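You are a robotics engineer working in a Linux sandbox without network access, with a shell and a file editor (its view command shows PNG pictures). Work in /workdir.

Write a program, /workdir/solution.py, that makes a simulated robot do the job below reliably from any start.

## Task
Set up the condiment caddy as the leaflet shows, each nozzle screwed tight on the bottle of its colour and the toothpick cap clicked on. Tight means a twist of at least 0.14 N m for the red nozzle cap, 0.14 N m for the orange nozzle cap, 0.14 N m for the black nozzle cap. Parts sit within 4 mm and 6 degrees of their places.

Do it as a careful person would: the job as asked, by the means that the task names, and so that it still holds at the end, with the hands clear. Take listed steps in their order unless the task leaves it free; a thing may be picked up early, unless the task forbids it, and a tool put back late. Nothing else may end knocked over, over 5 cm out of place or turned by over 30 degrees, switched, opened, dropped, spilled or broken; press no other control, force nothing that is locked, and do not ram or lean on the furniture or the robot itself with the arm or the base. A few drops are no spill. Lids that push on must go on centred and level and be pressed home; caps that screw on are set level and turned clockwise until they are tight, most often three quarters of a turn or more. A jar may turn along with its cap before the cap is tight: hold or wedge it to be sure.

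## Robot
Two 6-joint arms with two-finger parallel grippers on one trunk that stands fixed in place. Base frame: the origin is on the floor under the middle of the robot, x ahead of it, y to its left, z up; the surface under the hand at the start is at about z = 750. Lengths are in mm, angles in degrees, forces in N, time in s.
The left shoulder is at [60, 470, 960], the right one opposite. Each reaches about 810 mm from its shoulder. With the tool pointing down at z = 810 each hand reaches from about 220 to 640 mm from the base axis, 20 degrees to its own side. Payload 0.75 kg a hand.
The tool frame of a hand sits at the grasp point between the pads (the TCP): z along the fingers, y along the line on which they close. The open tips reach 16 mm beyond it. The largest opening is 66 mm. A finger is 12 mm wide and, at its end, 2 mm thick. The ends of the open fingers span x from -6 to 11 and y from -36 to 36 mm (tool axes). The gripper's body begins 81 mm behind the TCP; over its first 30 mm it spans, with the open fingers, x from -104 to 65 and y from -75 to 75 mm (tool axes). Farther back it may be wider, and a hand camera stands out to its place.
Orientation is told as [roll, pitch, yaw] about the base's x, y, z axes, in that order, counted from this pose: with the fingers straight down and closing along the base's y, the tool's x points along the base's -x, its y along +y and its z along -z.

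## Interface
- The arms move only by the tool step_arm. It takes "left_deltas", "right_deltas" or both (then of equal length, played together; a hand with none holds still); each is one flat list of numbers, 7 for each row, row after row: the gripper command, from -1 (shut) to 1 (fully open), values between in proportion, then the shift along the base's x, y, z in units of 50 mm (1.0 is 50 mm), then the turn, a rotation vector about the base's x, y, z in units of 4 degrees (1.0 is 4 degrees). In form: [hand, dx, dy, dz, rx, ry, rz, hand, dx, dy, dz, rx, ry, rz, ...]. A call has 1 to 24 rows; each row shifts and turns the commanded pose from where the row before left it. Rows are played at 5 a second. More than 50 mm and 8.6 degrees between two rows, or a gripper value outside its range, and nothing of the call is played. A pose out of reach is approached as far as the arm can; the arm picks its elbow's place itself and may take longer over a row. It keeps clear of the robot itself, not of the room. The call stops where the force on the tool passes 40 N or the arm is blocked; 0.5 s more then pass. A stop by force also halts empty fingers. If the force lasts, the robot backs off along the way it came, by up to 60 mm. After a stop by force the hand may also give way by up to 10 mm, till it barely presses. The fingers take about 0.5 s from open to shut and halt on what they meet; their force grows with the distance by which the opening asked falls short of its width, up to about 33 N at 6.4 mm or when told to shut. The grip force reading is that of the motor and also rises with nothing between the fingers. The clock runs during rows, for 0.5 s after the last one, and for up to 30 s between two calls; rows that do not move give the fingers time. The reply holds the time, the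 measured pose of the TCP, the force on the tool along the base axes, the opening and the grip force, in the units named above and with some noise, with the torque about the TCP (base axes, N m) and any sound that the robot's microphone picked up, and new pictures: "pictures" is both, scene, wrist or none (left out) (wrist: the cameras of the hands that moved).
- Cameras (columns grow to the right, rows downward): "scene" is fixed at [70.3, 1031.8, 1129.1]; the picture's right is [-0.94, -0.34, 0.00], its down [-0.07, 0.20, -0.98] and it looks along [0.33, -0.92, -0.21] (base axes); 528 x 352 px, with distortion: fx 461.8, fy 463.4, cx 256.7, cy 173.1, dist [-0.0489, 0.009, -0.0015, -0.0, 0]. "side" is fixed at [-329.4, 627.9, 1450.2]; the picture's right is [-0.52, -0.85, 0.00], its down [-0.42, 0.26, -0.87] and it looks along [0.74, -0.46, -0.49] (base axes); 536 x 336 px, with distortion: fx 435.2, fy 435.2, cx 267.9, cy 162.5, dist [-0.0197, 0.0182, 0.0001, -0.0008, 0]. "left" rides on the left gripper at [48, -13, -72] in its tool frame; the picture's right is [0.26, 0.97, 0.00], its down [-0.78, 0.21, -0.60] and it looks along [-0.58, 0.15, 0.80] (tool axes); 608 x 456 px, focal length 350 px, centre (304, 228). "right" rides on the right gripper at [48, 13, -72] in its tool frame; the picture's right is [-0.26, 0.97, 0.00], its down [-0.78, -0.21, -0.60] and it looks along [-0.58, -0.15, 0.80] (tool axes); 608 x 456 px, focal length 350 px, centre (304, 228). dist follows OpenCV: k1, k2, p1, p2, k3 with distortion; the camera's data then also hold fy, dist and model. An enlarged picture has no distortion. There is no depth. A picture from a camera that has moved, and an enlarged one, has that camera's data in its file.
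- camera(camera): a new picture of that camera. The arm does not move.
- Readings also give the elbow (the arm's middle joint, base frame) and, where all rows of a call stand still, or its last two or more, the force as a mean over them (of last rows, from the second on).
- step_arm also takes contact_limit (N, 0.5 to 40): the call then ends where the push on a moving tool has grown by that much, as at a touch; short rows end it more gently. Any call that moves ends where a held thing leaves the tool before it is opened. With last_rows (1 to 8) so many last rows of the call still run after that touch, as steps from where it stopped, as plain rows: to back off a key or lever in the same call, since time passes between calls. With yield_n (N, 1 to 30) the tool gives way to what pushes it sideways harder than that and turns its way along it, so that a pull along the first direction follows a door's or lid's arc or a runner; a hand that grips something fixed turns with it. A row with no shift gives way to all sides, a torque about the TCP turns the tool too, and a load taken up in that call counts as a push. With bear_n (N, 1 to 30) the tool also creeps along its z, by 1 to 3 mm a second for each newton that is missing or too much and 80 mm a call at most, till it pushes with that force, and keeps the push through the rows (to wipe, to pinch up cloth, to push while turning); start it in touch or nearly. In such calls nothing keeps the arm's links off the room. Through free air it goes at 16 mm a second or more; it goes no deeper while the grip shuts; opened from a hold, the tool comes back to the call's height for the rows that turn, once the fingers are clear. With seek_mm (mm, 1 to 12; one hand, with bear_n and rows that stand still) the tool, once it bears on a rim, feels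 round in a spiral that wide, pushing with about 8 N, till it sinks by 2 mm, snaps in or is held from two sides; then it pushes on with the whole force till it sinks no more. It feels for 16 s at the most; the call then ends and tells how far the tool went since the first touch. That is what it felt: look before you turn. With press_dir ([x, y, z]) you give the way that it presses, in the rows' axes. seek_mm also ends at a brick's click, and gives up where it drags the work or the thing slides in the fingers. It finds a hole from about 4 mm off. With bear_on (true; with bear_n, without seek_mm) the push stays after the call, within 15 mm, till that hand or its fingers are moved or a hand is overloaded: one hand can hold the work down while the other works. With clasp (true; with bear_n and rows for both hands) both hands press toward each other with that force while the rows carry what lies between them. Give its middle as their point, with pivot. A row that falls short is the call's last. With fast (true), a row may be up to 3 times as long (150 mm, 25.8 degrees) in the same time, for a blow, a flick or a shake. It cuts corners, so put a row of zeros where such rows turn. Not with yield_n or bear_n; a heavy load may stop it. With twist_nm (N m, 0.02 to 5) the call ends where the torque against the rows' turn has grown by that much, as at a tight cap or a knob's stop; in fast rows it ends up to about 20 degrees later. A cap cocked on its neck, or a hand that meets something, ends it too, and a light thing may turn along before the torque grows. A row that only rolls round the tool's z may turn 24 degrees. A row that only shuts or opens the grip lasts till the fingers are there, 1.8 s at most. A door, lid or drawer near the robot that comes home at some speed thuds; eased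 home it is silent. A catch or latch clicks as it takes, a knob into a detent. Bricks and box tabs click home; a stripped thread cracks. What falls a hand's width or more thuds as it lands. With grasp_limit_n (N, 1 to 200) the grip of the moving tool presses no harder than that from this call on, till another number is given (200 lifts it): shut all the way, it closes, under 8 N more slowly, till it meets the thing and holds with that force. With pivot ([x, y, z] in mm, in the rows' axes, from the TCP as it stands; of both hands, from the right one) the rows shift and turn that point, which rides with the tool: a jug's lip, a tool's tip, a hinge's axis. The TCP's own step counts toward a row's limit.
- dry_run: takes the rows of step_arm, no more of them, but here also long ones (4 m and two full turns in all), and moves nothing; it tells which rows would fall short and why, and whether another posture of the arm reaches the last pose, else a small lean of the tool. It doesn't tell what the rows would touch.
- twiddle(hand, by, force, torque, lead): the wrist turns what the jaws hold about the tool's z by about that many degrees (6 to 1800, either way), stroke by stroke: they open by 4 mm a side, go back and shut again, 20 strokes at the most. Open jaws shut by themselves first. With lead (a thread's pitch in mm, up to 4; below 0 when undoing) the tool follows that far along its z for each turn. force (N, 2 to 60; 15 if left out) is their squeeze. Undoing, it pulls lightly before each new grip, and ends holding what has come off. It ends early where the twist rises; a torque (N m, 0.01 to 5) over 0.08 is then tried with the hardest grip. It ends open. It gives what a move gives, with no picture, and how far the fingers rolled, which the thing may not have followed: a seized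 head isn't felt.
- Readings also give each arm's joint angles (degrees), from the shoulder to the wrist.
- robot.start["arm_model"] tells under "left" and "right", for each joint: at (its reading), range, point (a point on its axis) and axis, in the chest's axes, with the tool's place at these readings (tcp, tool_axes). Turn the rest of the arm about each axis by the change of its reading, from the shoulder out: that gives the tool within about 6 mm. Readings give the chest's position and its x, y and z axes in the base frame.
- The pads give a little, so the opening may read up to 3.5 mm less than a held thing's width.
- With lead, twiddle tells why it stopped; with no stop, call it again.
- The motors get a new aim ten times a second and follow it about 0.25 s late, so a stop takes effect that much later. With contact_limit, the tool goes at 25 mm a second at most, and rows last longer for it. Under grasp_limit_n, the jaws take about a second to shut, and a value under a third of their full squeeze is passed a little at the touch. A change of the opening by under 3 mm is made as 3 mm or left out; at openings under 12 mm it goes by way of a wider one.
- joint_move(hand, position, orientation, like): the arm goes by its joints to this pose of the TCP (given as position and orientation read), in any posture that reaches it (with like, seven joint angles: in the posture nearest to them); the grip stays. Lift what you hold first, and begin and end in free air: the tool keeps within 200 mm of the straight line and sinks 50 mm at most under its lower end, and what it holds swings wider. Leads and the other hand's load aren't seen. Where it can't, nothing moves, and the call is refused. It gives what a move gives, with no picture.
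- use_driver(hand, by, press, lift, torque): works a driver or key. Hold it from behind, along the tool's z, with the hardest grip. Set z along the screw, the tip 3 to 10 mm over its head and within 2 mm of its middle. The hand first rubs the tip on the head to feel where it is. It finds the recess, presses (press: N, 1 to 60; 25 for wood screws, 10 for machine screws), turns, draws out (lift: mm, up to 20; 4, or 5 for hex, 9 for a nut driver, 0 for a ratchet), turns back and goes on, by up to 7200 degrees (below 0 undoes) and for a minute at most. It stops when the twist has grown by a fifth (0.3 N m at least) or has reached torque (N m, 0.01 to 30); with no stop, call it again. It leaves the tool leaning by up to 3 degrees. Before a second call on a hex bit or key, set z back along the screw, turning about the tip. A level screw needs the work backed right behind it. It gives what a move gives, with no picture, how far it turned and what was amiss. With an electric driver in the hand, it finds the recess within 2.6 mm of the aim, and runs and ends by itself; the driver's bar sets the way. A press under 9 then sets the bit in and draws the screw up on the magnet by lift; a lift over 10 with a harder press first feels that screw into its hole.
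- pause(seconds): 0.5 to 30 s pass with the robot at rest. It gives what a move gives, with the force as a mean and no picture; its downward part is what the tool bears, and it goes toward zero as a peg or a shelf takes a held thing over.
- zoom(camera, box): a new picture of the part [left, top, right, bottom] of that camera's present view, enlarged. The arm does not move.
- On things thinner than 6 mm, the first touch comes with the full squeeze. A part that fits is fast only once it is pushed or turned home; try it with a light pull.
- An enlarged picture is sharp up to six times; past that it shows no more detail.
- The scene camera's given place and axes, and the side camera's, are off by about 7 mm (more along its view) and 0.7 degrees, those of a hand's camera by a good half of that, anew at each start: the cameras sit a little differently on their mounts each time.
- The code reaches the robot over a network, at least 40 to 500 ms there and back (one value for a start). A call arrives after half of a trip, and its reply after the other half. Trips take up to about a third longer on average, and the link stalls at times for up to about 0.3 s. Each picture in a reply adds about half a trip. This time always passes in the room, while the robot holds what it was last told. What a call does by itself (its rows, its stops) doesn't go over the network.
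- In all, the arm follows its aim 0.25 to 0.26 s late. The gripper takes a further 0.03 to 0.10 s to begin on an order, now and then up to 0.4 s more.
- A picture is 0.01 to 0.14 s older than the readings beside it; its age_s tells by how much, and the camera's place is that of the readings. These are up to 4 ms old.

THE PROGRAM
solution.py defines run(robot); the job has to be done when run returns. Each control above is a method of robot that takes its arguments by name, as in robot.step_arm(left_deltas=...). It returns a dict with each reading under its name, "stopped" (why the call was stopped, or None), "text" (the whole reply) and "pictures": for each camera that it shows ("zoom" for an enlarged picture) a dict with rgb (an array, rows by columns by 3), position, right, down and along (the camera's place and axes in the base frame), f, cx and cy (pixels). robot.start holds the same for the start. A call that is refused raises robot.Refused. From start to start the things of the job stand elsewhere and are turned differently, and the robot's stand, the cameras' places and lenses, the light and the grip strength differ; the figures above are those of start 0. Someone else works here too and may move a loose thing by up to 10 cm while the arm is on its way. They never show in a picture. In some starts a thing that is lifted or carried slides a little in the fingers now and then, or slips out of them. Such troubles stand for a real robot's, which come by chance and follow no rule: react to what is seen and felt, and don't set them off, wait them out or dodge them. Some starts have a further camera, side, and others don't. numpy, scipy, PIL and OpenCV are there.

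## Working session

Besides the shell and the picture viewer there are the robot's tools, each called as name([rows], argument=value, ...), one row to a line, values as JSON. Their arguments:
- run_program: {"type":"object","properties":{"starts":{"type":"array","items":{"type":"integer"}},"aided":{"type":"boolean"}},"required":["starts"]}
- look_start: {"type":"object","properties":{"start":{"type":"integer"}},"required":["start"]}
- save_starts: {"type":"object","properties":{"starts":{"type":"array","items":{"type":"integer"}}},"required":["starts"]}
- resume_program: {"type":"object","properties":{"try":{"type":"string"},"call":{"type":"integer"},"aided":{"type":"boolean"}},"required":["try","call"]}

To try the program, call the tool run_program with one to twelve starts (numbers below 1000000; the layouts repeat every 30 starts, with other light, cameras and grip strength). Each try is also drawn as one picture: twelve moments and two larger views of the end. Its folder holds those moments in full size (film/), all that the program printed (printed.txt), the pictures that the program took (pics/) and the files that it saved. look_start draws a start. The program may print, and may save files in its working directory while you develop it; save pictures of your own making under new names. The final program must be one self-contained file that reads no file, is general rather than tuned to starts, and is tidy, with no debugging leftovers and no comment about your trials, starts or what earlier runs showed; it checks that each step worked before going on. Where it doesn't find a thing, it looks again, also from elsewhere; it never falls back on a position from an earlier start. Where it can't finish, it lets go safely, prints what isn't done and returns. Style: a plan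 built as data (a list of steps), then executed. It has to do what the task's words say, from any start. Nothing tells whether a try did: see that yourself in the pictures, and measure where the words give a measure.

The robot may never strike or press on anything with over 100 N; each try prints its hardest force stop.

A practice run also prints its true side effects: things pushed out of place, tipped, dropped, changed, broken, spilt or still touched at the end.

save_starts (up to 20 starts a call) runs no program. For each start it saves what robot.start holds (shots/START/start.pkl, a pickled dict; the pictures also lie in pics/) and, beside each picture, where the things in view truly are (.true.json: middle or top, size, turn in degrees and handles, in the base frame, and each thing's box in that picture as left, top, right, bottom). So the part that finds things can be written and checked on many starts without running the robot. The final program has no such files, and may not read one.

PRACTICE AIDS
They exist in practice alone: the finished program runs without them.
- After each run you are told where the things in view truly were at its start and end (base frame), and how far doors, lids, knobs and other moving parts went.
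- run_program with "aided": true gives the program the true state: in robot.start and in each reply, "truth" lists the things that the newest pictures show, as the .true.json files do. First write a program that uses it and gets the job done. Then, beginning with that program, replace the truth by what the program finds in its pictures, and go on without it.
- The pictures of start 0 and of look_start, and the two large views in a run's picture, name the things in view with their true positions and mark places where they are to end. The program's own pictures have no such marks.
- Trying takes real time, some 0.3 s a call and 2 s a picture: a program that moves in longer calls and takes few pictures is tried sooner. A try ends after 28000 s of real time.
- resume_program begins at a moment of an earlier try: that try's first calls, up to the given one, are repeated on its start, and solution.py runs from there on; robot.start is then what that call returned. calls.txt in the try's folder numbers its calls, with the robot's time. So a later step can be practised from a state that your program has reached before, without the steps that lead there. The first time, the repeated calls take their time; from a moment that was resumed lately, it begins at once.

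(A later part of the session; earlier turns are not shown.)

```bash
cd /workdir && cat src/65_search.py src/70_plan.py
```

```text
# ---------------------------------------------------------------- looking for things

SURE = 0.22


def view_from(rig, arm, q):
    rig.travel(arm, q)
    rig.send(arm, [arm.command] * 2)
    return rig.snap(arm)


def survey(rig, views, count=6):
    """Adds views of those parts of the table that have been seen least."""
    cells = box(np.arange(220, 790, 40), np.arange(-560, 430, 40), [TABLE + 20])

    def shows(view):
        pixels, depth = view.project(cells)
        seen = view.inside(pixels, 20) & (depth > 0) & view.clear(cells)
        return seen * np.minimum(1, 430 / norm(cells - view.camera[:3, 3])) ** 3

    for arm in [arm for arm in rig.arms if arm.load is None]:
        park(rig, rig.other(arm))
        views.append(rig.snap(arm))
        choices = []
        for target in RANDOM.permutation(cells[cells[:, 1] * arm.side > -150])[:120]:
            for q in viewpoints(rig, arm, target, (290, 420), 1):
                view = copy.copy(views[-1])
                view.camera, view.screens = arm.tool(q) @ arm.mount, arm.fingers(arm.tool(q), arm.opening)
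                choices.append((q, shows(view)))
        known = sum(map(shows, views))
        chosen = []
        for _ in range(count):
            q, seen = max(choices, key=lambda choice: choice[1] @ (1 + known) ** -2.0)
            choices = [choice for choice in choices if abs(choice[0] - q).max() > 12 * DEG]
            chosen.append(q)
            known = known + seen
        for q in sorted(chosen, key=lambda q: q[0] * arm.side):
            views.append(view_from(rig, arm, q))


def views_around(rig, target, count, distances=(230, 360)):
    """Views of a place from different sides, taken by a free hand."""
    for arm in sorted(rig.arms, key=lambda arm: norm(arm.shoulder - target)):
        if arm.load is None:
            park(rig, rig.other(arm))
            choices, chosen = viewpoints(rig, arm, target, distances, 25), []
            for _ in range(min(count, len(choices))):
                chosen.append(max(choices, key=lambda q: min(
                    [norm(arm.tool(q)[:3, 3] - arm.tool(old)[:3, 3]) for old in chosen], default=-abs(q[4] - 1.5))))
            if chosen:
                return [view_from(rig, arm, q) for q in chosen]
    return []


def recognise(rig, views, thing, rests, area=None):
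    """Notes where the views show a thing; tells whether they do."""
    handle = rig.things["handle"]
    if thing.shape is CARD and RACK not in rig.room and handle.pose is not None:
        merit, T = best_supported(rig, views, thing, [P @ IN_RACK for P in handle.variants(handle.pose)], 3)
        if merit > SURE / 3:
            rig.room[RACK] = T @ inverse(thing.rests[0] @ IN_RACK)
            thing.pose = T
        return thing.pose is not None
    merit, T = detect(rig, views, thing, rests, area)
    if thing.last_seen is not None:
        likely = [thing.last_seen]
        if thing.grips and norm(thing.last_seen[:2, 3] - thing.goal[:2, 3]) < 25:
            likely.append(thing.goal)
        merit, T = max((merit, T), best_supported(rig, views, thing, likely), key=lambda item: item[0])
        thing.confirmed = T is not None and distance(thing, T, thing.last_seen) < 5
    if merit < SURE * (0.5 if thing.shape is LEAFLET else 1):
        return False
    rig.move(thing, T)
    if thing.shape is LEAFLET:
        rig.room[LEAFLET_STAND] = T @ inverse(pose(LEAFLET_LEAN))
    return True


def look_round(rig):
    """Calibrates the arms and finds all things."""
    views = calibrate(rig)
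    for _ in range(3):
        survey(rig, views)
        rig.table = table_corners(views)
        missing = [thing for thing in rig.things.values()
                   if thing.pose is None and not recognise(rig, views, thing, thing.rests)]
        if not any(thing.grips for thing in missing):
            break
    rig.room[WALL] = pose(p=(0, min(-600, rig.table[0][1]), 0))
    rig.unknown = []


def locate(rig, thing):
    """Looks for a thing again: around where it was last seen, then on the whole table."""
    rests, views = (*thing.rests, *thing.falls), []
    for reach in (130, 220, None) if thing.last_seen is not None else (None,):
        area = None
        if thing.last_seen is not None:
            near = np.r_[apply(thing.last_seen, thing.shape.middle)[:2], TABLE]
            wary = box((-130, 130), (-130, 130), (0, min(thing.shape.high[2], 125)))
            rig.unknown = [(Shape([wary], step=999), pose(p=near))]
        if reach is None:
            survey(rig, views)
        else:
            views += views_around(rig, near, 3, (130 + reach, 230 + reach))
            area = near[:2] - reach - thing.shape.radius / 2, near[:2] + reach + thing.shape.radius / 2
        rig.unknown = []
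        if views and recognise(rig, views, thing, rests, area):
            return
    raise Trouble(f"the {thing.name} is not to be found")


# ---------------------------------------------------------------- choosing grasps

STANDOFF = 50.0
TO_TAKE, TO_LEAVE = (20, 14, 9), (14, 9, 3)  # how much wider than a thing the fingers may open


@dataclass(eq=False)
class Grasp:
    """tool: the tool's pose in the thing's frame; point: where it holds the thing."""
    tool: np.ndarray
    point: np.ndarray
    width: float
    cost: float = 0.0

    @property
    def tilt(self):
        return angle(self.tool[:3, 2], -UP)


@dataclass
class Stance:
    """An arm with a grasp on a thing that is at a pose, its fingers opening so wide."""
    arm: Arm
    grasp: Grasp
    pose: np.ndarray
    opening: float
    cost: float

    @property
    def tool(self):
        return self.pose @ self.grasp.tool


def lying(thing):
    return thing.pose[2, 2] < 0.7


def grasps_of(thing, fine):
    """Grasps that keep the hand clear of the thing itself and the fingertips above its foot."""
    itself, found = Obstacles([(thing.shape, np.eye(4))]), []
    steepest = 150 if lying(thing) else 70
    for grip, tilt in itertools.product(thing.grips, range(-steepest, steepest + 1, 5 if fine else 10)):
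        point = np.array([grip.x, 0, grip.z])
        for bite in np.arange(grip.bite, 2.9, -0.5) if fine or grip.cost < 2 else ():
            T = pose(tool_axes(grip.spin, tilt * DEG), point) @ pose(p=(-PAD, 0, bite - TIP))
            centres, radii = hand_balls(T, grip.width + 10)
            gaps = itself.gaps(centres, radii, floor=False)
            if gaps[:FINGERS_END].min() > 2 and gaps[FINGERS_END:].min() > 3 and centres[:6, 2].min() > 2.5:
                found.append(Grasp(T, point, grip.width, grip.cost))
                break
    return found


def posture_cost(q):
    """Grows with a tilted tool, a stretched arm and joints near their ends."""
    _, wrist, T = chain(q)
    tilt = np.arccos(np.clip(-T[2, 2], -1, 1))
    room = np.minimum(q - JOINT_LOW, JOINT_HIGH - q)[3:] / DEG
    return (0.8 * (tilt / (50 * DEG)) ** 2 + max(0, norm(wrist) - LONGEST + 30) ** 2 / 900
            + (np.maximum(0, 1 - room / [50, 15, 35]) ** 2).sum() + 0.1 * abs(q[5]) + 0.1 * abs(q[3]))


def squeeze_cost(arm, q, opening, obstacles):
    """Grows as the hand comes near other things; infinite if it would touch them."""
    centres, radii = arm.balls(q, opening)
    gaps, heights = obstacles.gaps(centres, radii, floor=False), centres[:, 2] - radii - TABLE
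    fingers, body = gaps[:FINGERS_END].min(), np.minimum(gaps, heights)[FINGERS_END:].min()
    if min(fingers, heights.min()) < 2 or body < 3:
        return np.inf
    return 2.5 * max(0, 1 - fingers / 9) ** 2 + 3 * max(0, 1 - body / 18) ** 2


def best_stance(arm, grasp, poses, obstacles, rise, spares):
    """The best of the poses for coming in with open fingers and for rising with the thing."""
    reachable, best = [], None
    for P in poses:
        T = P @ grasp.tool
        q = arm.joints(T) if T[2, 2] < 0.05 else None
        if q is not None:
            reachable.append((posture_cost(q) + grasp.cost, P, T, q))
    for cost, P, T, q in sorted(reachable, key=lambda item: item[0]):
        for spare, extra in zip(spares, (0, 0.3, 1)):
            if best is not None and cost + extra >= best.cost:
                break
            opening = min(WIDEST, grasp.width + spare)
            tight = squeeze_cost(arm, q, opening, obstacles)
            if tight == np.inf or (best is not None and cost + extra + tight >= best.cost):
                continue
            ways = [(arm.joints(shifted(T, way * share)), width) for share in (0.3, 0.6, 1)
                    for way, width in ((-STANDOFF * T[:3, 2], opening), (rise * UP, grasp.width))]
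            if any(way is None or abs(way - q).max() > 50 * DEG for way, _ in ways):
                break
            tight = max([tight] + [squeeze_cost(arm, way, width, obstacles) for way, width in ways])
            if tight < np.inf and (best is None or cost + extra + tight < best.cost):
                best = Stance(arm, grasp, P, opening, cost + extra + tight)
    return best


def stances(rig, thing, T, among, rise, spares=TO_TAKE, strain=0.0):
    """For each (arm, grasp) that can hold the thing at a pose, the best way to do so.

    With strain, the fingers meet the thing askew by that angle and turn it as they take it.
    """
    obstacles, variants, found = rig.obstacles(but=[thing]), thing.variants(T), {}
    axis = T[:3, 0] if thing.topple is None and not lying(thing) else UP
    for arm, grasp in among:
        poses = variants if not strain else [
            turned(P, rot(axis * turn), apply(P, grasp.point)) for P in variants for turn in (strain, -strain)]
        stance = best_stance(arm, grasp, poses, obstacles, rise, spares)
        if stance:
            found[arm, grasp] = stance
    return found


def seats(rig, thing, among):
    return stances(rig, thing, thing.goal, among, thing.depth + 25, TO_LEAVE)


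def lift_of(thing):
    """How far a thing is raised straight up to be free of what it stands in."""
    if thing.base.pose is not None and norm(thing.pose[:2, 3] - thing.goal[:2, 3]) < 15:
        return max(30, thing.goal[2, 3] + thing.depth + 15 - thing.pose[2, 3])
    return 30


def cheapest(found, count=7):
    """Only the few best stances of each arm."""
    ranked = sorted(found, key=lambda key: found[key].cost)
    return [key for arm in dict.fromkeys(key[0] for key in ranked) for key in
            [key for key in ranked if key[0] is arm][:count]]


def free_spots(rig, thing, arms, count):
    """Roomy places on the table within reach of these arms."""
    spots = table_grid(rig.table[0] + 40, rig.table[1] - 40)[::2, ::2].reshape(-1, 3)
    room = rig.obstacles(but=[thing]).gaps(spots + 12 * UP, floor=False) - norm(thing.shape.high[:2])
    far = np.max([norm((spots - arm.shoulder)[:, :2]) for arm in arms], axis=0)
    score = (np.minimum(room, 75) - 0.25 * np.maximum(far - 540, 0) - 0.4 * np.maximum(380 - far, 0)
             - 0.02 * norm(spots - thing.middle) - 999 * (room < 9))
    chosen = []
    for k in np.argsort(-score)[:2000]:
        if len(chosen) < count and room[k] >= 9 and all(norm(spots[k] - old) > 45 for old in chosen):
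            chosen.append(spots[k])
    return chosen


def on_table(thing, T):
    return shifted(T, (TABLE - apply(T, thing.shape.corners)[:, 2].min()) * UP)


def put_stance(rig, arm, thing, grasp, spot, rest, yaw=None):
    """How to set a thing down; one that rights itself may be let go while it still leans."""
    leans = [0.0]
    if rest[2, 2] > 0.9 and thing.topple and grasp.tilt > 45 * DEG:
        leans = thing.topple * np.array([0.3, 0.65, 1])
    hinge = unit(np.cross(grasp.tool[:3, 2], -UP))
    obstacles, best = rig.obstacles(but=[thing]), None
    for lean in leans:
        poses = [on_table(thing, P @ pose(rot(lean * hinge)))
                 for a in (np.arange(0, thing.period or 0.1, 15 * DEG) if yaw is None else [yaw])
                 for P in thing.variants(pose(rz(a), spot) @ rest)]
        stance = best_stance(arm, grasp, poses, obstacles, 25, TO_LEAVE)
        if stance:
            stance.cost += 2 * lean ** 2
            best = stance if best is None or stance.cost < best.cost else best
    return best


def via_table(rig, thing, picks, places):
    """The best way to stand the thing on the table where the next transfer seats it."""
    best, takers = (np.inf, None), cheapest(places)
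    givers = cheapest({key: picks[key] for key in picks if key[1].tilt <= 65 * DEG + thing.topple})
    for giver, taker in itertools.product(rig.arms, repeat=2):
        first, second = ([key for key in keys if key[0] is arm]
                         for keys, arm in ((givers, giver), (takers, taker)))
        for spot in free_spots(rig, thing, [giver, taker], 5) if first and second else ():
            for yaw in np.arange(0, thing.period or 0.1, 15 * DEG):
                onward = stances(rig, thing, pose(rz(yaw), spot), second, 30)
                rest = min([9.0 if lying(thing) else np.inf] + [
                    stance.cost + places[key].cost for key, stance in onward.items()])
                for key in first:
                    if picks[key].cost + rest < best[0]:
                        put = put_stance(rig, giver, thing, key[1], spot, np.eye(4), yaw)
                        if put and picks[key].cost + put.cost + rest < best[0]:
                            best = picks[key].cost + put.cost + rest, (picks[key], put)
    return best


def turn_round(rig, thing, picks, grasps):
    """The best way to lay a lying thing down again so that it can be stood up."""
    best = (np.inf, None)
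    rest = pose(ry(angle(thing.pose[:3, 2], UP)), (-thing.shape.middle[2] / 3, 0, 0))
    righting = [grasp for grasp in grasps if grasp.tilt <= 55 * DEG + thing.topple]
    for arm in dict.fromkeys(key[0] for key in picks):
        for spot, yaw in itertools.product(free_spots(rig, thing, [arm], 3), np.arange(12) * 30 * DEG):
            laid = on_table(thing, pose(rz(yaw), spot) @ rest)
            onward = stances(rig, thing, laid, [(arm, grasp) for grasp in righting[::2]], 30)
            for key in cheapest(picks, 4) if onward else ():
                cost = 8 + picks[key].cost + min(stance.cost for stance in onward.values())
                if key[0] is arm and cost < best[0]:
                    put = put_stance(rig, arm, thing, key[1], spot, rest, yaw)
                    if put and cost + put.cost < best[0]:
                        best = cost + put.cost, (picks[key], put)
    return best


def hands_apart(first, second):
    """The least space between two hands that are both on a thing."""
    (a, ra), (b, rb) = (hand_balls(grasp.tool, grasp.width + 16) for grasp in (first, second))
    return (cdist(a, b) - ra[:, None] - rb).min()


def meeting(thing, giver, given, taker, taken, obstacles):
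    """The best place in the air for two hands to hold a thing, pointing at each other."""
    across = given.tool[:3, 2] - taken.tool[:3, 2]
    down = given.tool[:3, 2] + taken.tool[:3, 2] - 0.2 * UP if thing.topple is None else -UP
    down = unit(down - across * (across @ down) / (across @ across) * (thing.topple is None))
    across = unit(across - down * (across @ down))
    inward = np.array([0, -giver.side, 0])
    square = (np.array([inward, -UP, np.cross(inward, -UP)]).T
              @ np.array([across, down, np.cross(across, down)]))
    best = None
    for x, z, roll in itertools.product((330, 400), (960, 1030), (0, -25, -50)):
        R = ry(roll * DEG * (thing.topple is None)) @ square
        P, cost = pose(R, np.array([x, 0, z]) - R @ (given.point + taken.point) / 2), 0.0
        for arm, T in ((giver, P @ given.tool), (taker, P @ taken.tool)):
            q, away = arm.joints(T), arm.joints(shifted(T, -STANDOFF * T[:3, 2]))
            if q is None or away is None:
                break
            cost += 0.5 * posture_cost(q) + squeeze_cost(arm, q, WIDEST, obstacles)
        else:
            if cost < (best.cost if best else np.inf):
                best = Stance(taker, taken, P, min(WIDEST, taken.width + 20), cost)
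    return best


def via_hands(rig, thing, picks, places):
    """The best way to pass the thing to the other hand."""
    best, obstacles, tried = (np.inf, None), rig.obstacles(but=[thing]), 0
    pairs = [(pick.cost + place.cost, pick, place) for pick in picks.values()
             for place in places.values() if pick.arm is not place.arm]
    for cost, pick, place in sorted(pairs, key=lambda pair: pair[0])[:2500]:
        if cost + 1 >= best[0] or tried > 60:
            break
        for variant in thing.variants(np.eye(4))[::1 if thing.period else 6]:
            grasp = place.grasp
            taken = Grasp(variant @ grasp.tool, apply(variant, grasp.point), grasp.width)
            apart = hands_apart(pick.grasp, taken)
            total = cost + 4 * max(0, 1 - apart / 25) ** 2
            if apart >= 9 and total + 1 < best[0]:
                tried += 1
                meet = meeting(thing, pick.arm, pick.grasp, place.arm, taken, obstacles)
                if meet and total + meet.cost < best[0] and obstacles.gaps(
                        apply(meet.pose, thing.shape.skin)).min() > 25:
                    best = total + meet.cost, (pick, meet)
    return best


def ways_on(rig, thing, picks, places, grasps):
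    """The ways to go on from these picks: (cost, "seat" | "table" | "hands", pick, where to)."""
    ways = [(picks[key].cost + places[key].cost, "seat", picks[key], places[key])
            for key in picks if key in places]
    detours = [("hands", via_hands, places)]
    if thing.topple is not None:
        detours = [("table", via_table, places),
                   ("table", turn_round, grasps) if lying(thing) else detours[0]]
    for rank, (kind, detour, onward) in enumerate(detours):
        if min([way[0] for way in ways], default=np.inf) > 5 + 7 * rank:
            cost, found = detour(rig, thing, picks, onward)
            if found:
                ways.append((cost + 2 + 2 * rank, kind, *found))
    return ways


def plan_transfer(rig, thing):
    """The best next move for a thing; awkward grasps are tried only if plain ones fail."""
    ways = []
    for level, strain in enumerate((0, 0, 8, 15, 22, 30, 40, 50, 62)):
        if level < 2:
            grasps = grasps_of(thing, level > 0)
            everyone = list(itertools.product(rig.arms, grasps))
            places = seats(rig, thing, everyone)
        picks = stances(rig, thing, thing.pose, everyone, lift_of(thing), TO_TAKE, strain * DEG)
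        ways += [(cost + strain / 3, *way) for cost, *way in ways_on(rig, thing, picks, places, grasps)]
        if ways and min(way[0] for way in ways) < 9 + 2.5 * level:
            break
    if not ways:
        raise Trouble(f"no way is found to carry the {thing.name}")
    return min(ways, key=lambda way: way[0])


def plan_onward(rig, thing, arm):
    """The best next move for a thing as it really sits in a hand."""
    key = arm, Grasp(inverse(arm.hold), arm.grasp.point, arm.grasp.width)
    picks = {key: Stance(*key, thing.pose, arm.opening, 0.0)}
    with rig.lenient(1.5):
        ways = [(place.cost, "seat", place) for place in seats(rig, thing, [key]).values()]
    for fine in (False, True):
        if min([way[0] for way in ways], default=np.inf) > 6 + 5 * fine:
            grasps = grasps_of(thing, fine)
            places = seats(rig, thing, itertools.product(rig.arms, grasps))
            ways += [(cost + 2, kind, to) for cost, kind, _, to in ways_on(rig, thing, picks, places, grasps)]
    if not ways:
        raise Trouble(f"the {thing.name} cannot be carried on as it is held")
    return min(ways, key=lambda way: way[0])[1:]


def best_order(rig, things):
    """The order in which the things, once seated, are least in the way of those that follow."""
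    kept = {thing: thing.pose for thing in things}

    @functools.cache
    def cost(thing, before):
        for other in things:
            other.pose = other.goal if other in before else kept[other]
        if thing.shape is NOZZLE:
            return plan_strokes(rig, thing)[0]
        near = min(rig.arms, key=lambda arm: norm(arm.shoulder - thing.middle))
        grasps = [grasp for grasp in grasps_of(thing, False) if grasp.tool[0, 2] >= 0]
        places = seats(rig, thing, itertools.product(rig.arms, grasps))
        return min([30] + [place.cost + 4 * (place.arm is not near) for place in places.values()])

    order = min(itertools.permutations(things), key=lambda order: sum(
        cost(thing, frozenset(order[:k])) for k, thing in enumerate(order)))
    for thing in things:
        thing.pose = kept[thing]
    return order


def plan_strokes(rig, nozzle):
    """The arm and the arc of tool poses with which a nozzle is best turned clockwise."""
    best, obstacles, grip = (99.0, None, None), rig.obstacles(but=[nozzle]), nozzle.grips[0]
    point = nozzle.goal[:3, 3] + (grip.z - 3) * UP
    for arm, tilt in itertools.product(rig.arms, range(-40, 66, 5)):
        tools = [pose(tool_axes(a * DEG, tilt * DEG), point) @ pose(p=(-PAD, 0, grip.bite - TIP))
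                 for a in heading(point - arm.shoulder) / DEG + 180 * (tilt < 0) + np.arange(90, -91, -10)]
        joints = [arm.joints(T) for T in tools]
        costs = [np.inf if q is None else posture_cost(q)
                 + squeeze_cost(arm, q, grip.width + 12, obstacles) for q in joints]
        for first, last in itertools.combinations(range(len(tools)), 2):
            if not 3 <= last - first <= 12 or max(costs[first:last + 1]) == np.inf:
                continue
            if abs(np.diff(joints[first:last + 1], axis=0)).max() > 25 * DEG:
                continue
            cost = max(costs[first:last + 1]) + 14 / (last - first)
            if cost < best[0] and all(arm.joints(shifted(T, -STANDOFF * T[:3, 2])) is not None
                                      for T in (tools[first], tools[last])):
                best = cost, arm, tools[first:last + 1]
    return best
```

```bash
cd /workdir && cat src/80_skills.py src/85_fasten.py src/90_job.py
```

```text
# ---------------------------------------------------------------- close looks

def sight(rig, views, thing, spread):
    """A thing's pose as close views show it; None if too little of it is in view."""
    others = rig.placed([thing])
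    for widening in (1, 3):
        found = fit(views, thing.shape, thing.pose, spread * widening, others, worth=14)
        if found.amount < 20 and widening == 1:
            return None
        share, count = painted(views, thing, found.pose, others)
        if found.support > 0.27 + 0.03 * widening and (share > 0.1 or count < 0.5 or found.support > 0.5):
            return found.pose
    if not thing.confirmed:
        raise Lost(thing)
    return None


def sight_standing(rig, views, thing):
    """Looks at a thing that stands or lies; returns its pose as these views show it."""
    lean = (1.2 if thing.topple is None and not (thing.seated or lying(thing)) else 0.25) * DEG
    yaw = np.clip(2.5 / thing.shape.radius, 1 * DEG, 5 * DEG) * bool(thing.period or lying(thing))
    doubt = 0.5 if thing.seated else 1
    T = sight(rig, views, thing, freedom(3 * doubt, 1.2 * doubt, lean, yaw * doubt))
    if T is None:
        return thing.pose
    turn = rotvec(T[:3, :3] @ thing.pose[:3, :3].T)[2]
    shift = (apply(T, thing.shape.middle) - thing.middle) * (1 - UP)
    rig.move(thing, shifted(turned(thing.pose, rz(turn), thing.middle), shift))
    return T


def sight_load(rig, views, arm):
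    """Measures how a thing sits in the fingers."""
    thing, T = arm.load, arm.tool()
    turns = T[:3, :3] * np.array([1, 3.5, 1]) * DEG
    swings = np.cross(turns.T, thing.middle - apply(thing.pose, arm.grasp.point)).T
    spread = np.block([[T[:3, :3] * [2, 0.7, 2], swings], [np.zeros((3, 3)), turns]])
    try:
        seen = sight(rig, views, thing, spread)
    except Lost:
        tries = [fit(views, thing.shape, turned(thing.pose, rot(T[:3, 1] * slip), T[:3, 3]), 2 * spread)
                 for slip in np.arange(-45, 46, 15) * DEG]
        best = max(tries, key=lambda found: found.support * min(found.amount, 40))
        seen = best.pose if best.support > 0.4 else None
    if seen is not None:
        thing.pose, arm.hold = seen, inverse(T) @ seen


def distance(thing, A, B):
    """How far any part of a thing is from one pose to another."""
    return norm(apply(A, thing.shape.corners) - apply(thing.nearest(B, A), thing.shape.corners)).max()


def watch(rig, worker, thing):
    """Posts the other hand where it sees a thing from the side; returns it, or None."""
    arm = rig.other(worker)
    points = apply(thing.pose, thing.shape.skin[::1 + len(thing.shape.skin) // 24])
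    blinds = Obstacles([*rig.room.items(), *rig.placed([thing])], worker.balls(worker.q, worker.opening))
    own = unit((worker.tool() @ worker.mount)[:3, 3] - thing.middle)

    def merit(q):
        eye = (arm.tool(q) @ arm.mount)[:3, 3]
        way = unit(eye - thing.middle)
        rays = points + np.linspace(0.04, 0.9, 16)[:, None, None] * (eye - points)
        seen = (blinds.gaps(rays.reshape(-1, 3)).reshape(16, -1) > 0).all(axis=0).mean()
        broadside = abs(way @ thing.pose[:3, 1]) if thing.period == np.pi else norm(way[:2])
        return (seen + 0.1) * (0.2 + broadside) * (0.2 + norm(np.cross(way, own)))

    choices = viewpoints(rig, arm, thing.middle, (270, 400), 50, 1.25, 55) if arm.load is None else []
    for q in sorted(choices, key=merit)[:-4:-1]:
        if rig.route(arm, q):
            rig.travel(arm, q)
            rig.send(arm, [arm.command])
            return arm
    return None


def look_on(rig, arm, watcher, thing):
    """The view of a hand at work on a thing, and that of its watcher if it has one."""
    around = np.vstack([apply(T, thing.shape.corners) for T in (thing.pose, shifted(thing.goal, -45 * UP))])
    return [rig.snap(arm)] + ([rig.snap(watcher, around)] if watcher else [])


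# ---------------------------------------------------------------- taking and leaving

def stand_off(rig, arm, T, distances=(90, 70, STANDOFF, 35, 20)):
    """The farthest clear pose straight behind a tool pose."""
    obstacles = rig.obstacles()
    for length in distances:
        back = shifted(T, -length * T[:3, 2])
        path = straight(arm, T, back, 20)
        if path and min(rig.gap(arm, q, obstacles, arm.grip) for q in path[len(path) // 2:]) > (
                8 if length > STANDOFF else -5):
            return back
    raise Trouble(f"the {arm.name} hand has no room")


def close_in(rig, arm, thing, P, tool, sighting):
    """Brings open fingers onto a thing, looking at it on the way; None if it has moved.

    P is the thing's pose, in the one of its like turns to which the tool's pose refers.
    """
    expected = thing.pose
    relative = inverse(expected) @ P @ tool
    rig.travel(arm, arm.joints(stand_off(rig, arm, P @ tool), True))
    for length in (22, 0):
        rig.send(arm, [arm.command])
        rig.learn(arm)
        T = sighting(rig, [rig.snap(arm)], thing) @ relative
        if distance(thing, thing.pose, expected) > 9:
            return None
        if length and rig.glide(arm, shifted(T, -length * T[:3, 2]), 70, 1):
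            raise Trouble(f"the {arm.name} hand met something near the {thing.name}")
    rig.settle(arm, T, -10 * T[:3, 2], 1.8)
    return T


def shut_on(rig, arm, thing, grasp, T):
    """Grips a thing with the tool near T, and notes how it sits in the fingers."""
    miss = apply(inverse(T), arm.tool()[:3, 3])
    rig.open(arm, 0, grasp_limit_n=200)
    if not arm.holds(grasp.width):
        raise Lost(thing)
    arm.load, arm.grasp, arm.hold = thing, grasp, shifted(inverse(grasp.tool), -miss * [1, 0, 1])
    thing.pose, thing.seated, thing.confirmed = arm.tool() @ arm.hold, False, False


def take(rig, thing, stance):
    """Picks a thing up."""
    arm, rise = stance.arm, lift_of(thing)
    park(rig, rig.other(arm))
    arm.grip = stance.opening
    T = close_in(rig, arm, thing, stance.pose, stance.grasp.tool, sight_standing)
    if T is not None:
        shut_on(rig, arm, thing, stance.grasp, T)
        rig.glide(arm, shifted(T, rise * UP), 60, 1)
        sight_load(rig, [rig.snap(arm)], arm)


def let_go(rig, arm, opening):
    """Opens the fingers without a jolt and draws them back."""
    rig.relax(arm)
    arm.load = None
    rig.open(arm, max(opening, arm.opening + 6))
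    rig.glide(arm, stand_off(rig, arm, arm.tool(arm.aim), (STANDOFF, 35, 20, 10)), 60, 1)


def hover(rig, arm, T, rise):
    """Carries the load to above a tool pose."""
    park(rig, rig.other(arm))
    for height in (rise + 25, rise):
        q = arm.joints(shifted(T, height * UP), True)
        if q is not None:
            rig.travel(arm, q)
            return
    raise Trouble(f"the {arm.name} arm cannot reach")


def put(rig, thing, stance):
    """Sets a thing down on the table."""
    arm = stance.arm
    hover(rig, arm, stance.tool, 25)
    rig.glide(arm, shifted(stance.tool, 14 * UP), 60, 2)
    rig.learn(arm)
    sight_load(rig, [rig.snap(arm)], arm)
    P = stance.tool @ arm.hold
    if stance.pose[2, 2] > 0.999:
        P = turned(P, swing(P[:3, 2], UP), P[:3, 3])
    rig.glide(arm, shifted(on_table(thing, P), -3.5 * UP) @ inverse(arm.hold), 25, 2)
    P = thing.pose
    if not lying(thing):
        P = turned(P, swing(P[:3, 2], UP), min(apply(P, thing.shape.corners), key=lambda point: point[2]))
    let_go(rig, arm, stance.opening)
    thing.pose = on_table(thing, P)
    sight_standing(rig, [rig.snap(arm)], thing)


def hand_over(rig, thing, stance):
    """Passes a thing to the other hand."""
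    taker, giver = stance.arm, rig.other(stance.arm)
    park(rig, taker)
    q = giver.joints(stance.pose @ inverse(giver.hold), True)
    rig.travel(giver, q)
    rig.send(giver, [giver.command] * 2)
    sight_load(rig, [rig.snap(giver)], giver)

    def sighting(rig, views, thing):
        seen = sight(rig, views, thing, freedom(2.5, 2.5, 1.2 * DEG, 1.2 * DEG))
        return thing.pose if seen is None else seen

    taker.grip = stance.opening
    T = close_in(rig, taker, thing, thing.pose, stance.grasp.tool, sighting)
    shut_on(rig, taker, thing, stance.grasp, T)
    let_go(rig, giver, giver.grasp.width + 22)
    park(rig, giver)
    sight_load(rig, [rig.snap(taker)], taker)


# ---------------------------------------------------------------- seating

def misfit(thing, base, T):
    """How far a pose is from the seat: sideways, upward, and as an angle."""
    local = inverse(base @ thing.seat) @ T
    return (norm(apply(local, thing.shape.middle)[:2]), local[2, 3],
            norm(rotvec(thing.nearest(local, np.eye(4))[:3, :3])))


def line_up(rig, arm, watcher, like):
    """Looks at the load and at its base; returns the tool pose that seats it."""
    thing = arm.load
    views = look_on(rig, arm, watcher, thing)
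    sight_load(rig, views, arm)
    seat = sight_standing(rig, views, thing.base) @ thing.seat
    return thing.nearest(seat, like) @ inverse(arm.hold)


def height_over(arm, T):
    """How far the load is above where it would be with the tool at T."""
    return (arm.tool() @ arm.hold - T @ arm.hold)[2, 3]


def wiggle(rig, arm, T, reach, newtons=6):
    """Rubs the load round on what it rests on, over its seat, while pressing it down."""
    T = shifted(T, height_over(arm, T) * UP)
    point, twist = (T @ arm.hold)[:3, 3], reach / 200 * bool(arm.load.period)
    path = []
    for k, a in enumerate(np.arange(1, 17) * np.pi / 4):
        radius = reach * np.sin(np.pi * (k + 1) / 16) ** 0.5
        ripple = turned(T, rz(twist * np.sin(1.5 * a)), point)
        path += [arm.joints(shifted(ripple, [radius * np.cos(a), radius * np.sin(a), 0]), True)]
    if all(q is not None for q in path):
        arm.bear(arm.hold[:3, 3], newtons)
        rig.send(arm, [arm.command_for(q) for q in path])
        arm.push = np.zeros(6)


def lower(rig, arm, T, height, reaches):
    """Lowers the load toward a height over its seat; tells whether it got near that."""
    rig.glide(arm, shifted(T, height * UP), 35, 1)
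    for reach in (*reaches, None):
        if height_over(arm, T) < max(height + 4, 2):
            return True
        if reach:
            wiggle(rig, arm, T, reach)
    return False


def seat(rig, thing, stance):
    """Lowers a thing into its seat and leaves it there."""
    arm, depth, watcher = stance.arm, thing.depth, None
    hover(rig, arm, stance.tool, depth + 25)
    T = stance.tool
    for attempt in range(6):
        rig.glide(arm, shifted(T, (depth + 18) * UP), 60, 2)
        rig.learn(arm)
        if watcher is None and (attempt or thing.topple is None):
            watcher = watch(rig, arm, thing)
        T = line_up(rig, arm, watcher, stance.pose)
        if norm(T[:3, 3] - stance.tool[:3, 3]) > 25:
            raise Trouble(f"the {thing.name} or its seat has shifted")
        rig.settle(arm, shifted(T, (depth + 6) * UP), 10 * UP, thing.slack, arm.hold[:3, 3])
        if lower(rig, arm, T, max(depth - 8, -2), (1.5, 2.5, 3.5)) and depth > 8:
            lower(rig, arm, T, -2, (1.0, 2.0))
        T = line_up(rig, arm, watcher, stance.pose)
        aside, above, turn = misfit(thing, T @ arm.hold @ inverse(thing.seat), thing.pose)
        if above < max(2.5, depth / 2 - 3) and aside < 3 + attempt / 2 and turn < (4 + attempt / 2) * DEG:
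            break
    else:
        rig.glide(arm, shifted(T, (depth + 18) * UP), 60)
        raise Trouble(f"the {thing.name} does not go in")
    if thing.shape is JAR_CAP:
        thing.fastened = press_home(rig, arm, arm.hold[:3, 3])
    let_go(rig, arm, stance.opening)
    thing.pose = shifted(thing.nearest(thing.goal, thing.pose), -thing.sink * thing.fastened * UP)
    check_seat(rig, look_on(rig, arm, watcher, thing), thing)
    if not thing.seated:
        check_seat(rig, views_around(rig, thing.middle, 3), thing)


def check_seat(rig, views, thing):
    """Notes whether views show a thing in its seat."""
    base = sight_standing(rig, views, thing.base)
    T = sight(rig, views, thing, freedom(1.5, 2, 2 * DEG, 2 * DEG * bool(thing.period)))
    if T is None:
        T = base @ inverse(thing.base.pose) @ thing.pose
    aside, above, turn = misfit(thing, base, T)
    thing.seated = aside < 3.3 and above < 3 and turn < 5 * DEG
    T = thing.base.pose @ inverse(base) @ T
    if thing.seated:
        T = turned(T, swing(T[:3, 2], UP), apply(T, thing.shape.middle))
        T[2, 3] = np.clip(T[2, 3], thing.goal[2, 3] - thing.sink, thing.goal[2, 3])
    rig.move(thing, T)


# ---------------------------------------------------------------- pressing home and screwing tight

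PITCH = 4.0
SQUEEZE = 19  # N: fingers that grip no harder slip on a tight nozzle before its thread suffers


def press_home(rig, arm, point):
    """Presses straight down, harder and harder, with a point on the tool; tells whether it clicked."""
    arm.aim, clicked = arm.q, False
    for newtons in (8, 14, 20, 25, 29, 33):
        arm.bear(point, newtons)
        stopped = rig.play(arm, [arm.aim], 25, 2)
        clicked = "click" in rig.reply["text"]
        if clicked or stopped:
            break
    return clicked


def sight_cap(rig, views, cap):
    """Looks at a cap on its neck; returns its pose as these views show it."""
    base = sight_standing(rig, views, cap.base)
    T = sight(rig, views, cap, freedom(0.8, 1.5, 1.2 * DEG))
    if T is None:
        return cap.pose
    cap.pose = cap.base.pose @ inverse(base) @ T
    return T


def screw(rig, nozzle):
    """Turns a nozzle clockwise, stroke by stroke, until it is down and the fingers slip on it."""
    _, arm, tools = plan_strokes(rig, nozzle)
    if arm is None:
        raise Trouble(f"no way is found to turn the {nozzle.name}")
    planned, span = nozzle.goal[:3, 3] - 3 * UP, (len(tools) - 1) * 10

    def arc(T, lead=0.0):
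        path = [arm.joints(shifted(tool, T[:3, 3] - planned - drop * UP), True)
                for tool, drop in zip(tools, np.linspace(0, lead, len(tools)))]
        if any(q is None for q in path):
            raise Trouble(f"the {arm.name} arm cannot reach")
        return path

    def swing_round(path, **options):
        if rig.play(arm, path, 100, 2, **options):
            raise Trouble(f"the {arm.name} hand was stopped at the {nozzle.name}")

    park(rig, rig.other(arm))
    opening = arm.grip = nozzle.grips[0].width + 13
    last = shifted(tools[-1], nozzle.pose[:3, 3] - planned)
    if close_in(rig, arm, nozzle, np.eye(4), last, sight_cap) is None:
        raise Trouble(f"the {nozzle.name} has shifted")
    rig.learn(arm, 0.6)
    near, far, T = arm.bias, arm.bias, nozzle.pose
    for turned_by in range(0, 900, span):
        swing_round(arc(T)[::-1], bias=near)
        rig.learn(arm, 0.6 if turned_by else 1)
        T = sight_cap(rig, [rig.snap(arm)], nozzle)
        rig.settle(arm, arm.tool(arc(T)[0]), -8 * tools[0][:3, 2], 1.8, tries=1)
        near = arm.bias
        rig.open(arm, 0, grasp_limit_n=SQUEEZE)
        lead = min(PITCH * span / 360, max(0, misfit(nozzle, nozzle.base.pose, nozzle.pose)[1] + nozzle.sink))
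        swing_round(arc(T, lead)[1:], bias=far)
        twisted(rig, arm, nozzle, turned_by + span)
        rig.open(arm, opening)
        T = shifted(T, -lead * UP)
        nozzle.pose = shifted(nozzle.pose, -lead * UP)
    nozzle.fastened = True
    let_go(rig, arm, opening)


def twisted(*a):
    pass


# ---------------------------------------------------------------- the job

def withdraw(rig, arm):
    """Opens an empty hand and takes it up and away."""
    arm.load = None
    if arm.grip < arm.opening + 3:
        rig.open(arm, arm.opening + 14)
    for way in (-STANDOFF * arm.tool()[:3, 2], 60 * UP):
        T = shifted(arm.tool(arm.aim), way)
        if T[2, 3] < TABLE + 260 and straight(arm, arm.tool(arm.aim), T) and rig.glide(arm, T):
            return


def recover(rig, trouble):
    """Gets ready to go on after something went wrong."""
    print(f"{trouble}; trying again")
    rig.unknown = []
    for arm in rig.arms:
        arm.push = np.zeros(6)
        if arm.load is None or not arm.holds(arm.grasp.width):
            withdraw(rig, arm)
    if isinstance(trouble, Lost) and not rig.holder(trouble.thing):
        rig.forget(trouble.thing)


def bring(rig, thing):
    """Makes the next move toward having a thing in its seat, and fast there."""
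    arm = rig.holder(thing)
    lost = [other for other in rig.things.values() if other.pose is None and other.last_seen is not None]
    if lost or thing.pose is None:
        locate(rig, [*lost, thing][0])
    elif thing.seated:
        screw(rig, thing)
    elif arm is None:
        take(rig, thing, plan_transfer(rig, thing)[2])
    else:
        kind, stance = plan_onward(rig, thing, arm)
        {"seat": seat, "table": put, "hands": hand_over}[kind](rig, thing, stance)


def done(thing):
    return thing.seated and (thing.fastened or thing.shape is not NOZZLE)


def place(rig, thing, patience=3):
    for _ in range(14):
        if done(thing) or patience == 0 or rig.stops > 2:
            break
        try:
            bring(rig, thing)
        except Trouble as trouble:
            patience -= 1
            recover(rig, trouble)
    return done(thing)
```

```bash
cd /workdir && cat dev/wrap.py; cat solution.py; cat build.sh
```

```text
"""development wrapper: logs calls, truth against belief, checkpoints"""
import sol,exp,pickle,time,functools,traceback,sys
from exp import *
LOG=open('log.txt','w');S=type('S',(),{})();S.n=0;S.t=0;S.truth={};S.shots=[];S.rig=None;S.depth=0;S.views=[];S.k=0;S.age={};S.held=set()
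def log(*a): print('%4d %5.0f'%(S.n,S.t),' '*S.depth,*a,file=LOG,flush=True)
class Spy:
    def __init__(s,robot): s.r=robot;s.start=robot.start;s.Refused=robot.Refused;S.truth.update({NAMES.get(o['name'],o['name']):o for o in robot.start.get('truth',[])})
    def __getattr__(s,name):
        f=getattr(s.r,name)
        def g(**k):
            r=f(**k);S.n+=1;S.t=r.get('time',S.t)
            S.fresh={NAMES.get(o['name'],o['name']):o for o in r.get('truth',[])}
            if S.rig: S.held|={a.load.name for a in S.rig.arms if a.load}
            for n,o in S.fresh.items():
                p=S.truth.get(n);S.age[n]=S.n
                if p and n not in S.held and (norm(np.subtract(o['centre'],p['centre']))>(2.5 if n=='caddy' else 5) or abs(o['tilt']-p['tilt'])>6): log('MOVED',n,p['centre'],p['tilt'],'->',o['centre'],o['tilt'])
                if S.rig and n in S.rig.things and not S.rig.holder(S.rig.things[n]): S.held.discard(n)
            S.truth.update(S.fresh)
            extra=[l for l in r['text'].split('\n') if l and not l.startswith(('left_','right_','time','chest','truth','picture','new pic','stops so far','stopped in','left joints allow','right joints allow'))]
            if name not in('camera','zoom') and (r.get('stopped') or extra): log('!!',r.get('stopped'),extra)
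            return r
        return g
def tp(n): return tpose(S.truth[n]) if n in S.truth else None
def rel(t):
    A,B=tp(t.base.name),tp(t.name)
    if A is None or B is None: return ''
    L=inverse(A@t.seat)@B;return 'true off seat %s tilt %.1f yaw %.1f'%(L[:3,3].round(1),S.truth[t.name]['tilt'],wrap(heading(L[:3,0]),t.period or 2*np.pi)/DEG)
def hook(name,after=None,before=None,owner=sol):
    f=getattr(owner,name)
    def g(*a,**k):
        if before: before(*a,**k)
        t0=time.process_time();S.depth+=1
        try: r=f(*a,**k)
        except Trouble as e: S.depth-=1;log(name,'raised',e);raise
        S.depth-=1
        if after: after(r,time.process_time()-t0,*a,**k)
        return r
    setattr(owner,name,g)
def st(s): return '%s tilt %.0f z%.0f x%.0f op %.0f at %s'%(s.arm.name[0].upper(),s.grasp.tilt/DEG,s.grasp.point[2],s.grasp.point[0],s.opening,s.pose[:3,3].round())
def state(rig,arm):
    r=rig.reply;return 'miss %s F %s M %s op %.1f'%((arm.tool()[:3,3]-arm.tool(arm.aim)[:3,3]).round(1),r[arm.name+'_wrist_force'],r[arm.name+'_wrist_torque'],arm.opening)
def save_view(keep=0):
    while len(S.views)>keep:
        v=S.views.pop(0)
        if v.items: cv2.imwrite('v%03d.jpg'%v.k,overlay(v,v.items)[:,:,::-1],[1,88])
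def install(deep=True):
    hook('plan_transfer',lambda r,dt,rig,t:log('PLAN',t.name,'%.1f'%r[0],st(r[2]),r[1],st(r[3]),'%.0fs'%dt))
    hook('plan_onward',lambda r,dt,rig,t,a:log('ONWARD',t.name,r[0],st(r[1]),'%.1f'%r[1].cost,'%.0fs'%dt))
    hook('recognise',lambda r,dt,rig,v,t,*a:log('recognise',t.name,r,r and t.middle.round(),'true',S.truth.get(t.name,{}).get('centre')) if not r or t.last_seen is not None else None)
    hook('locate',before=lambda rig,t:log('LOCATE',t.name))
    hook('recover',before=lambda rig,e:log('RECOVER',e))
    hook('check_seat',lambda r,dt,rig,v,t:log('CHECK',t.name,t.seated,np.round(np.array(misfit(t,t.base.pose,t.pose))/[1,1,DEG],1),rel(t)))
    hook('shut_on',lambda r,dt,rig,a,t,g,T:log('shut',t.name,state(rig,a)))
    hook('settle',lambda r,dt,rig,a,*x,**k:log('settled',r.round(1)),owner=sol.Rig)
    hook('wiggle',lambda r,dt,rig,a,T,x:log('wiggled',x,'h %.1f'%height_over(a,T),state(rig,a)))
    hook('lower',lambda r,dt,rig,a,T,h,x:log('lowered',h,r,'h %.1f'%height_over(a,T),state(rig,a)))
    hook('line_up',lambda T,dt,rig,a,w,l:log('lined',np.round(np.array(misfit(a.load,T@a.hold@inverse(a.load.seat),a.load.pose))/[1,1,DEG],1),rel(a.load)))
    hook('watch',lambda r,dt,rig,a,t:log('watch',r and ((r.tool()@r.mount)[:3,3]-t.middle).round(),'%.1fs'%dt))
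    hook('press_home',lambda r,dt,rig,a,p:log('pressed',r,state(rig,a)))
    hook('sight_cap',lambda r,dt,rig,v,t:log('cap',np.round(np.array(misfit(t,t.base.pose,t.pose))/[1,1,DEG],1),rel(t)))
    hook('plan_strokes',lambda r,dt,rig,t:log('STROKES',t.name,'%.1f'%r[0],r[1] and (r[1].name,len(r[2])*10-10,round(angle(r[2][0][:3,2],-UP)/DEG)),'%.1fs'%dt))
    hook('twisted',lambda r,dt,rig,a,t,k:log('twisted',k,'M6 %.2f'%(np.array(rig.reply[a.name+'_wrist_torque'])@a.reading[:3,2]/a.reading[2,2]),state(rig,a)))
    hook('let_go',before=lambda rig,a,o:log('let go',state(rig,a)))
    hook('play',lambda r,dt,rig,a,p,speed=80,*x,**k:log('play',speed,state(rig,a)) if speed<=25 else None,owner=sol.Rig)
    S.raw=[]
    def sent(r,dt,rig,a,cs,**k): S.rig=rig;S.raw.append(dict(n=S.n,arm=a.name,cmd=np.array([unchain(shifted(T,-a.shoulder)) for T in cs]),q=a.q,aim=a.aim,F=rig.reply[a.name+'_wrist_force']+rig.reply[a.name+'_wrist_torque'],load=a.load and a.load.name,stop=r,bias=a.bias,sense=a.sense))
    hook('send',sent,owner=sol.Rig)
    def snapped(v,dt,rig,arm,*a): save_view(4);S.k+=1;v.items=[];v.k=S.k;S.views.append(v)
    hook('snap',snapped,owner=sol.Rig)
    ofit=sol.fit;osight=sol.sight
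    def sight(rig,views,t,spread):
        last=[]
        def fit(*a,**k): last.append(ofit(*a,**k));return last[-1]
        sol.fit=fit;old=t.pose
        try: return osight(rig,views,t,spread)
        finally:
            sol.fit=ofit;f=last[-1];tr=S.truth.get(t.name) if S.age.get(t.name,-9)>S.n-len(views)*3 else None
            for v in views:
                if hasattr(v,'items'): v.items.append((t.shape,f.pose))
            log('v'+','.join('%03d'%getattr(v,'k',0) for v in views),t.name,' '.join('%.2f/%d'%(x.support,x.amount) for x in last),'d',(apply(f.pose,t.shape.middle)-apply(old,t.shape.middle)).round(1),(rotvec(f.pose[:3,:3]@old[:3,:3].T)/DEG).round(1),'err',tr and (apply(f.pose,t.shape.middle*UP)-apply(getattr(rig,'fix',np.eye(4)),tr['centre'])).round(1))
    sol.sight=sight
def checkpoint(rig,tag):
    keep=rig.robot,rig.reply;rig.robot=None;rig.reply={k:v for k,v in rig.reply.items() if k!='pictures'}
    shapes={id(v):k for k,v in vars(sol).items() if isinstance(v,sol.Shape)}
    class P(pickle.Pickler):
        def persistent_id(s,o): return shapes.get(id(o)) if isinstance(o,sol.Shape) else None
    P(open('ck_%d.pkl'%S.n,'wb')).dump((rig,S.truth));rig.robot,rig.reply=keep;log('CHECKPOINT',tag)
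def restore(robot,run,n):
    class U(pickle.Unpickler):
        def persistent_load(s,k): return getattr(sol,k)
    rig,tr=U(open('/workdir/runs/%s/ck_%d.pkl'%(run,n),'rb')).load();S.truth=tr;rig.robot=Spy(robot);S.n=n
    new=catalogue()
    for a in rig.arms: a.straining=False
    rig.reply.setdefault('text','')
    for k,t in rig.things.items():
        for f in vars(new[k]):
            if f not in('pose','seated','last_seen','base','fastened','confirmed') or not hasattr(t,f): setattr(t,f,getattr(new[k],f))
    return rig
def quick(robot,run):
    """reuses a stored calibration and survey"""
    from dt import prep
    rig0,views,tr=prep(run);d=pickle.load(open(f'/workdir/runs/{run}/survey.pkl','rb'))
    rig=sol.Rig(Spy(robot));rig.fix=d['caddy']@inverse(d['truth']['caddy']);rig.table=rig0.table;rig.unknown=[]
    for a,e,v in zip(rig.arms,d['errors'],(views[8],views[0])): a.set_errors(e);a.gain=v.gain
    for n,T in tr.items():
        if n!='card': rig.things[n].pose=T
    for n in('card','leaflet'): sol.recognise(rig,views,rig.things[n],rig.things[n].rests)
    return rig
def which(robot):
    p=np.array(robot.start['left_position']+robot.start['right_position'])
    return min(RUNS,key=lambda r:norm(p-np.array((lambda s:s['left_position']+s['right_position'])(pickle.load(open('/workdir/shots/%s/start.pkl'%r.split('start')[1],'rb'))))))
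def guarded(f):
    def g(robot):
        t0=time.time()
        try: f(robot)
        except Exception: log(traceback.format_exc());print(traceback.format_exc()[-600:])
        pickle.dump(getattr(S,'raw',[]),open('raw.pkl','wb'))
        save_view();print('%d calls %.0f s sim %.0f s real %.0f s cpu'%(S.n,S.t,time.time()-t0,time.process_time()))
    return g
import sys;sys.path.insert(0,'/workdir/dev')
from wrap import *
@guarded
def run(robot):
    w=which(robot);rig=quick(robot,w);install()
    if w.endswith('t5'):
        a=rig.arms[0];q=a.q.copy();print(rig.play(a,[q+np.array([0,0,0,0,1,0])*DEG*k for k in(10,20)]));T=shifted(chain(q+np.array([0,0,0,0,50,0])*DEG)[2],a.shoulder);c=a.command
        print(rig.send(a,[blend(c,T,t) for t in np.linspace(0,1,10)]),rig.reply['text'][:600]);a.restart()
    seq=['cup','handle','card','chopsticks'] if w[-2:] in('t0','12') else ['jar','jar cap','red bottle','red nozzle']
    for n in seq:
        t=rig.things[n];ok=sol.place(rig,t,2);print(t.name,ok);checkpoint(rig,t.name)
        if not ok and rig.holder(t): break
#!/bin/bash
# concatenates src/*.py into dev/sol.py; "build.sh final" also writes solution.py
cd /workdir; cat src/*.py > dev/sol.py
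[ "$1" = final ] && cp dev/sol.py solution.py
exit 0
```

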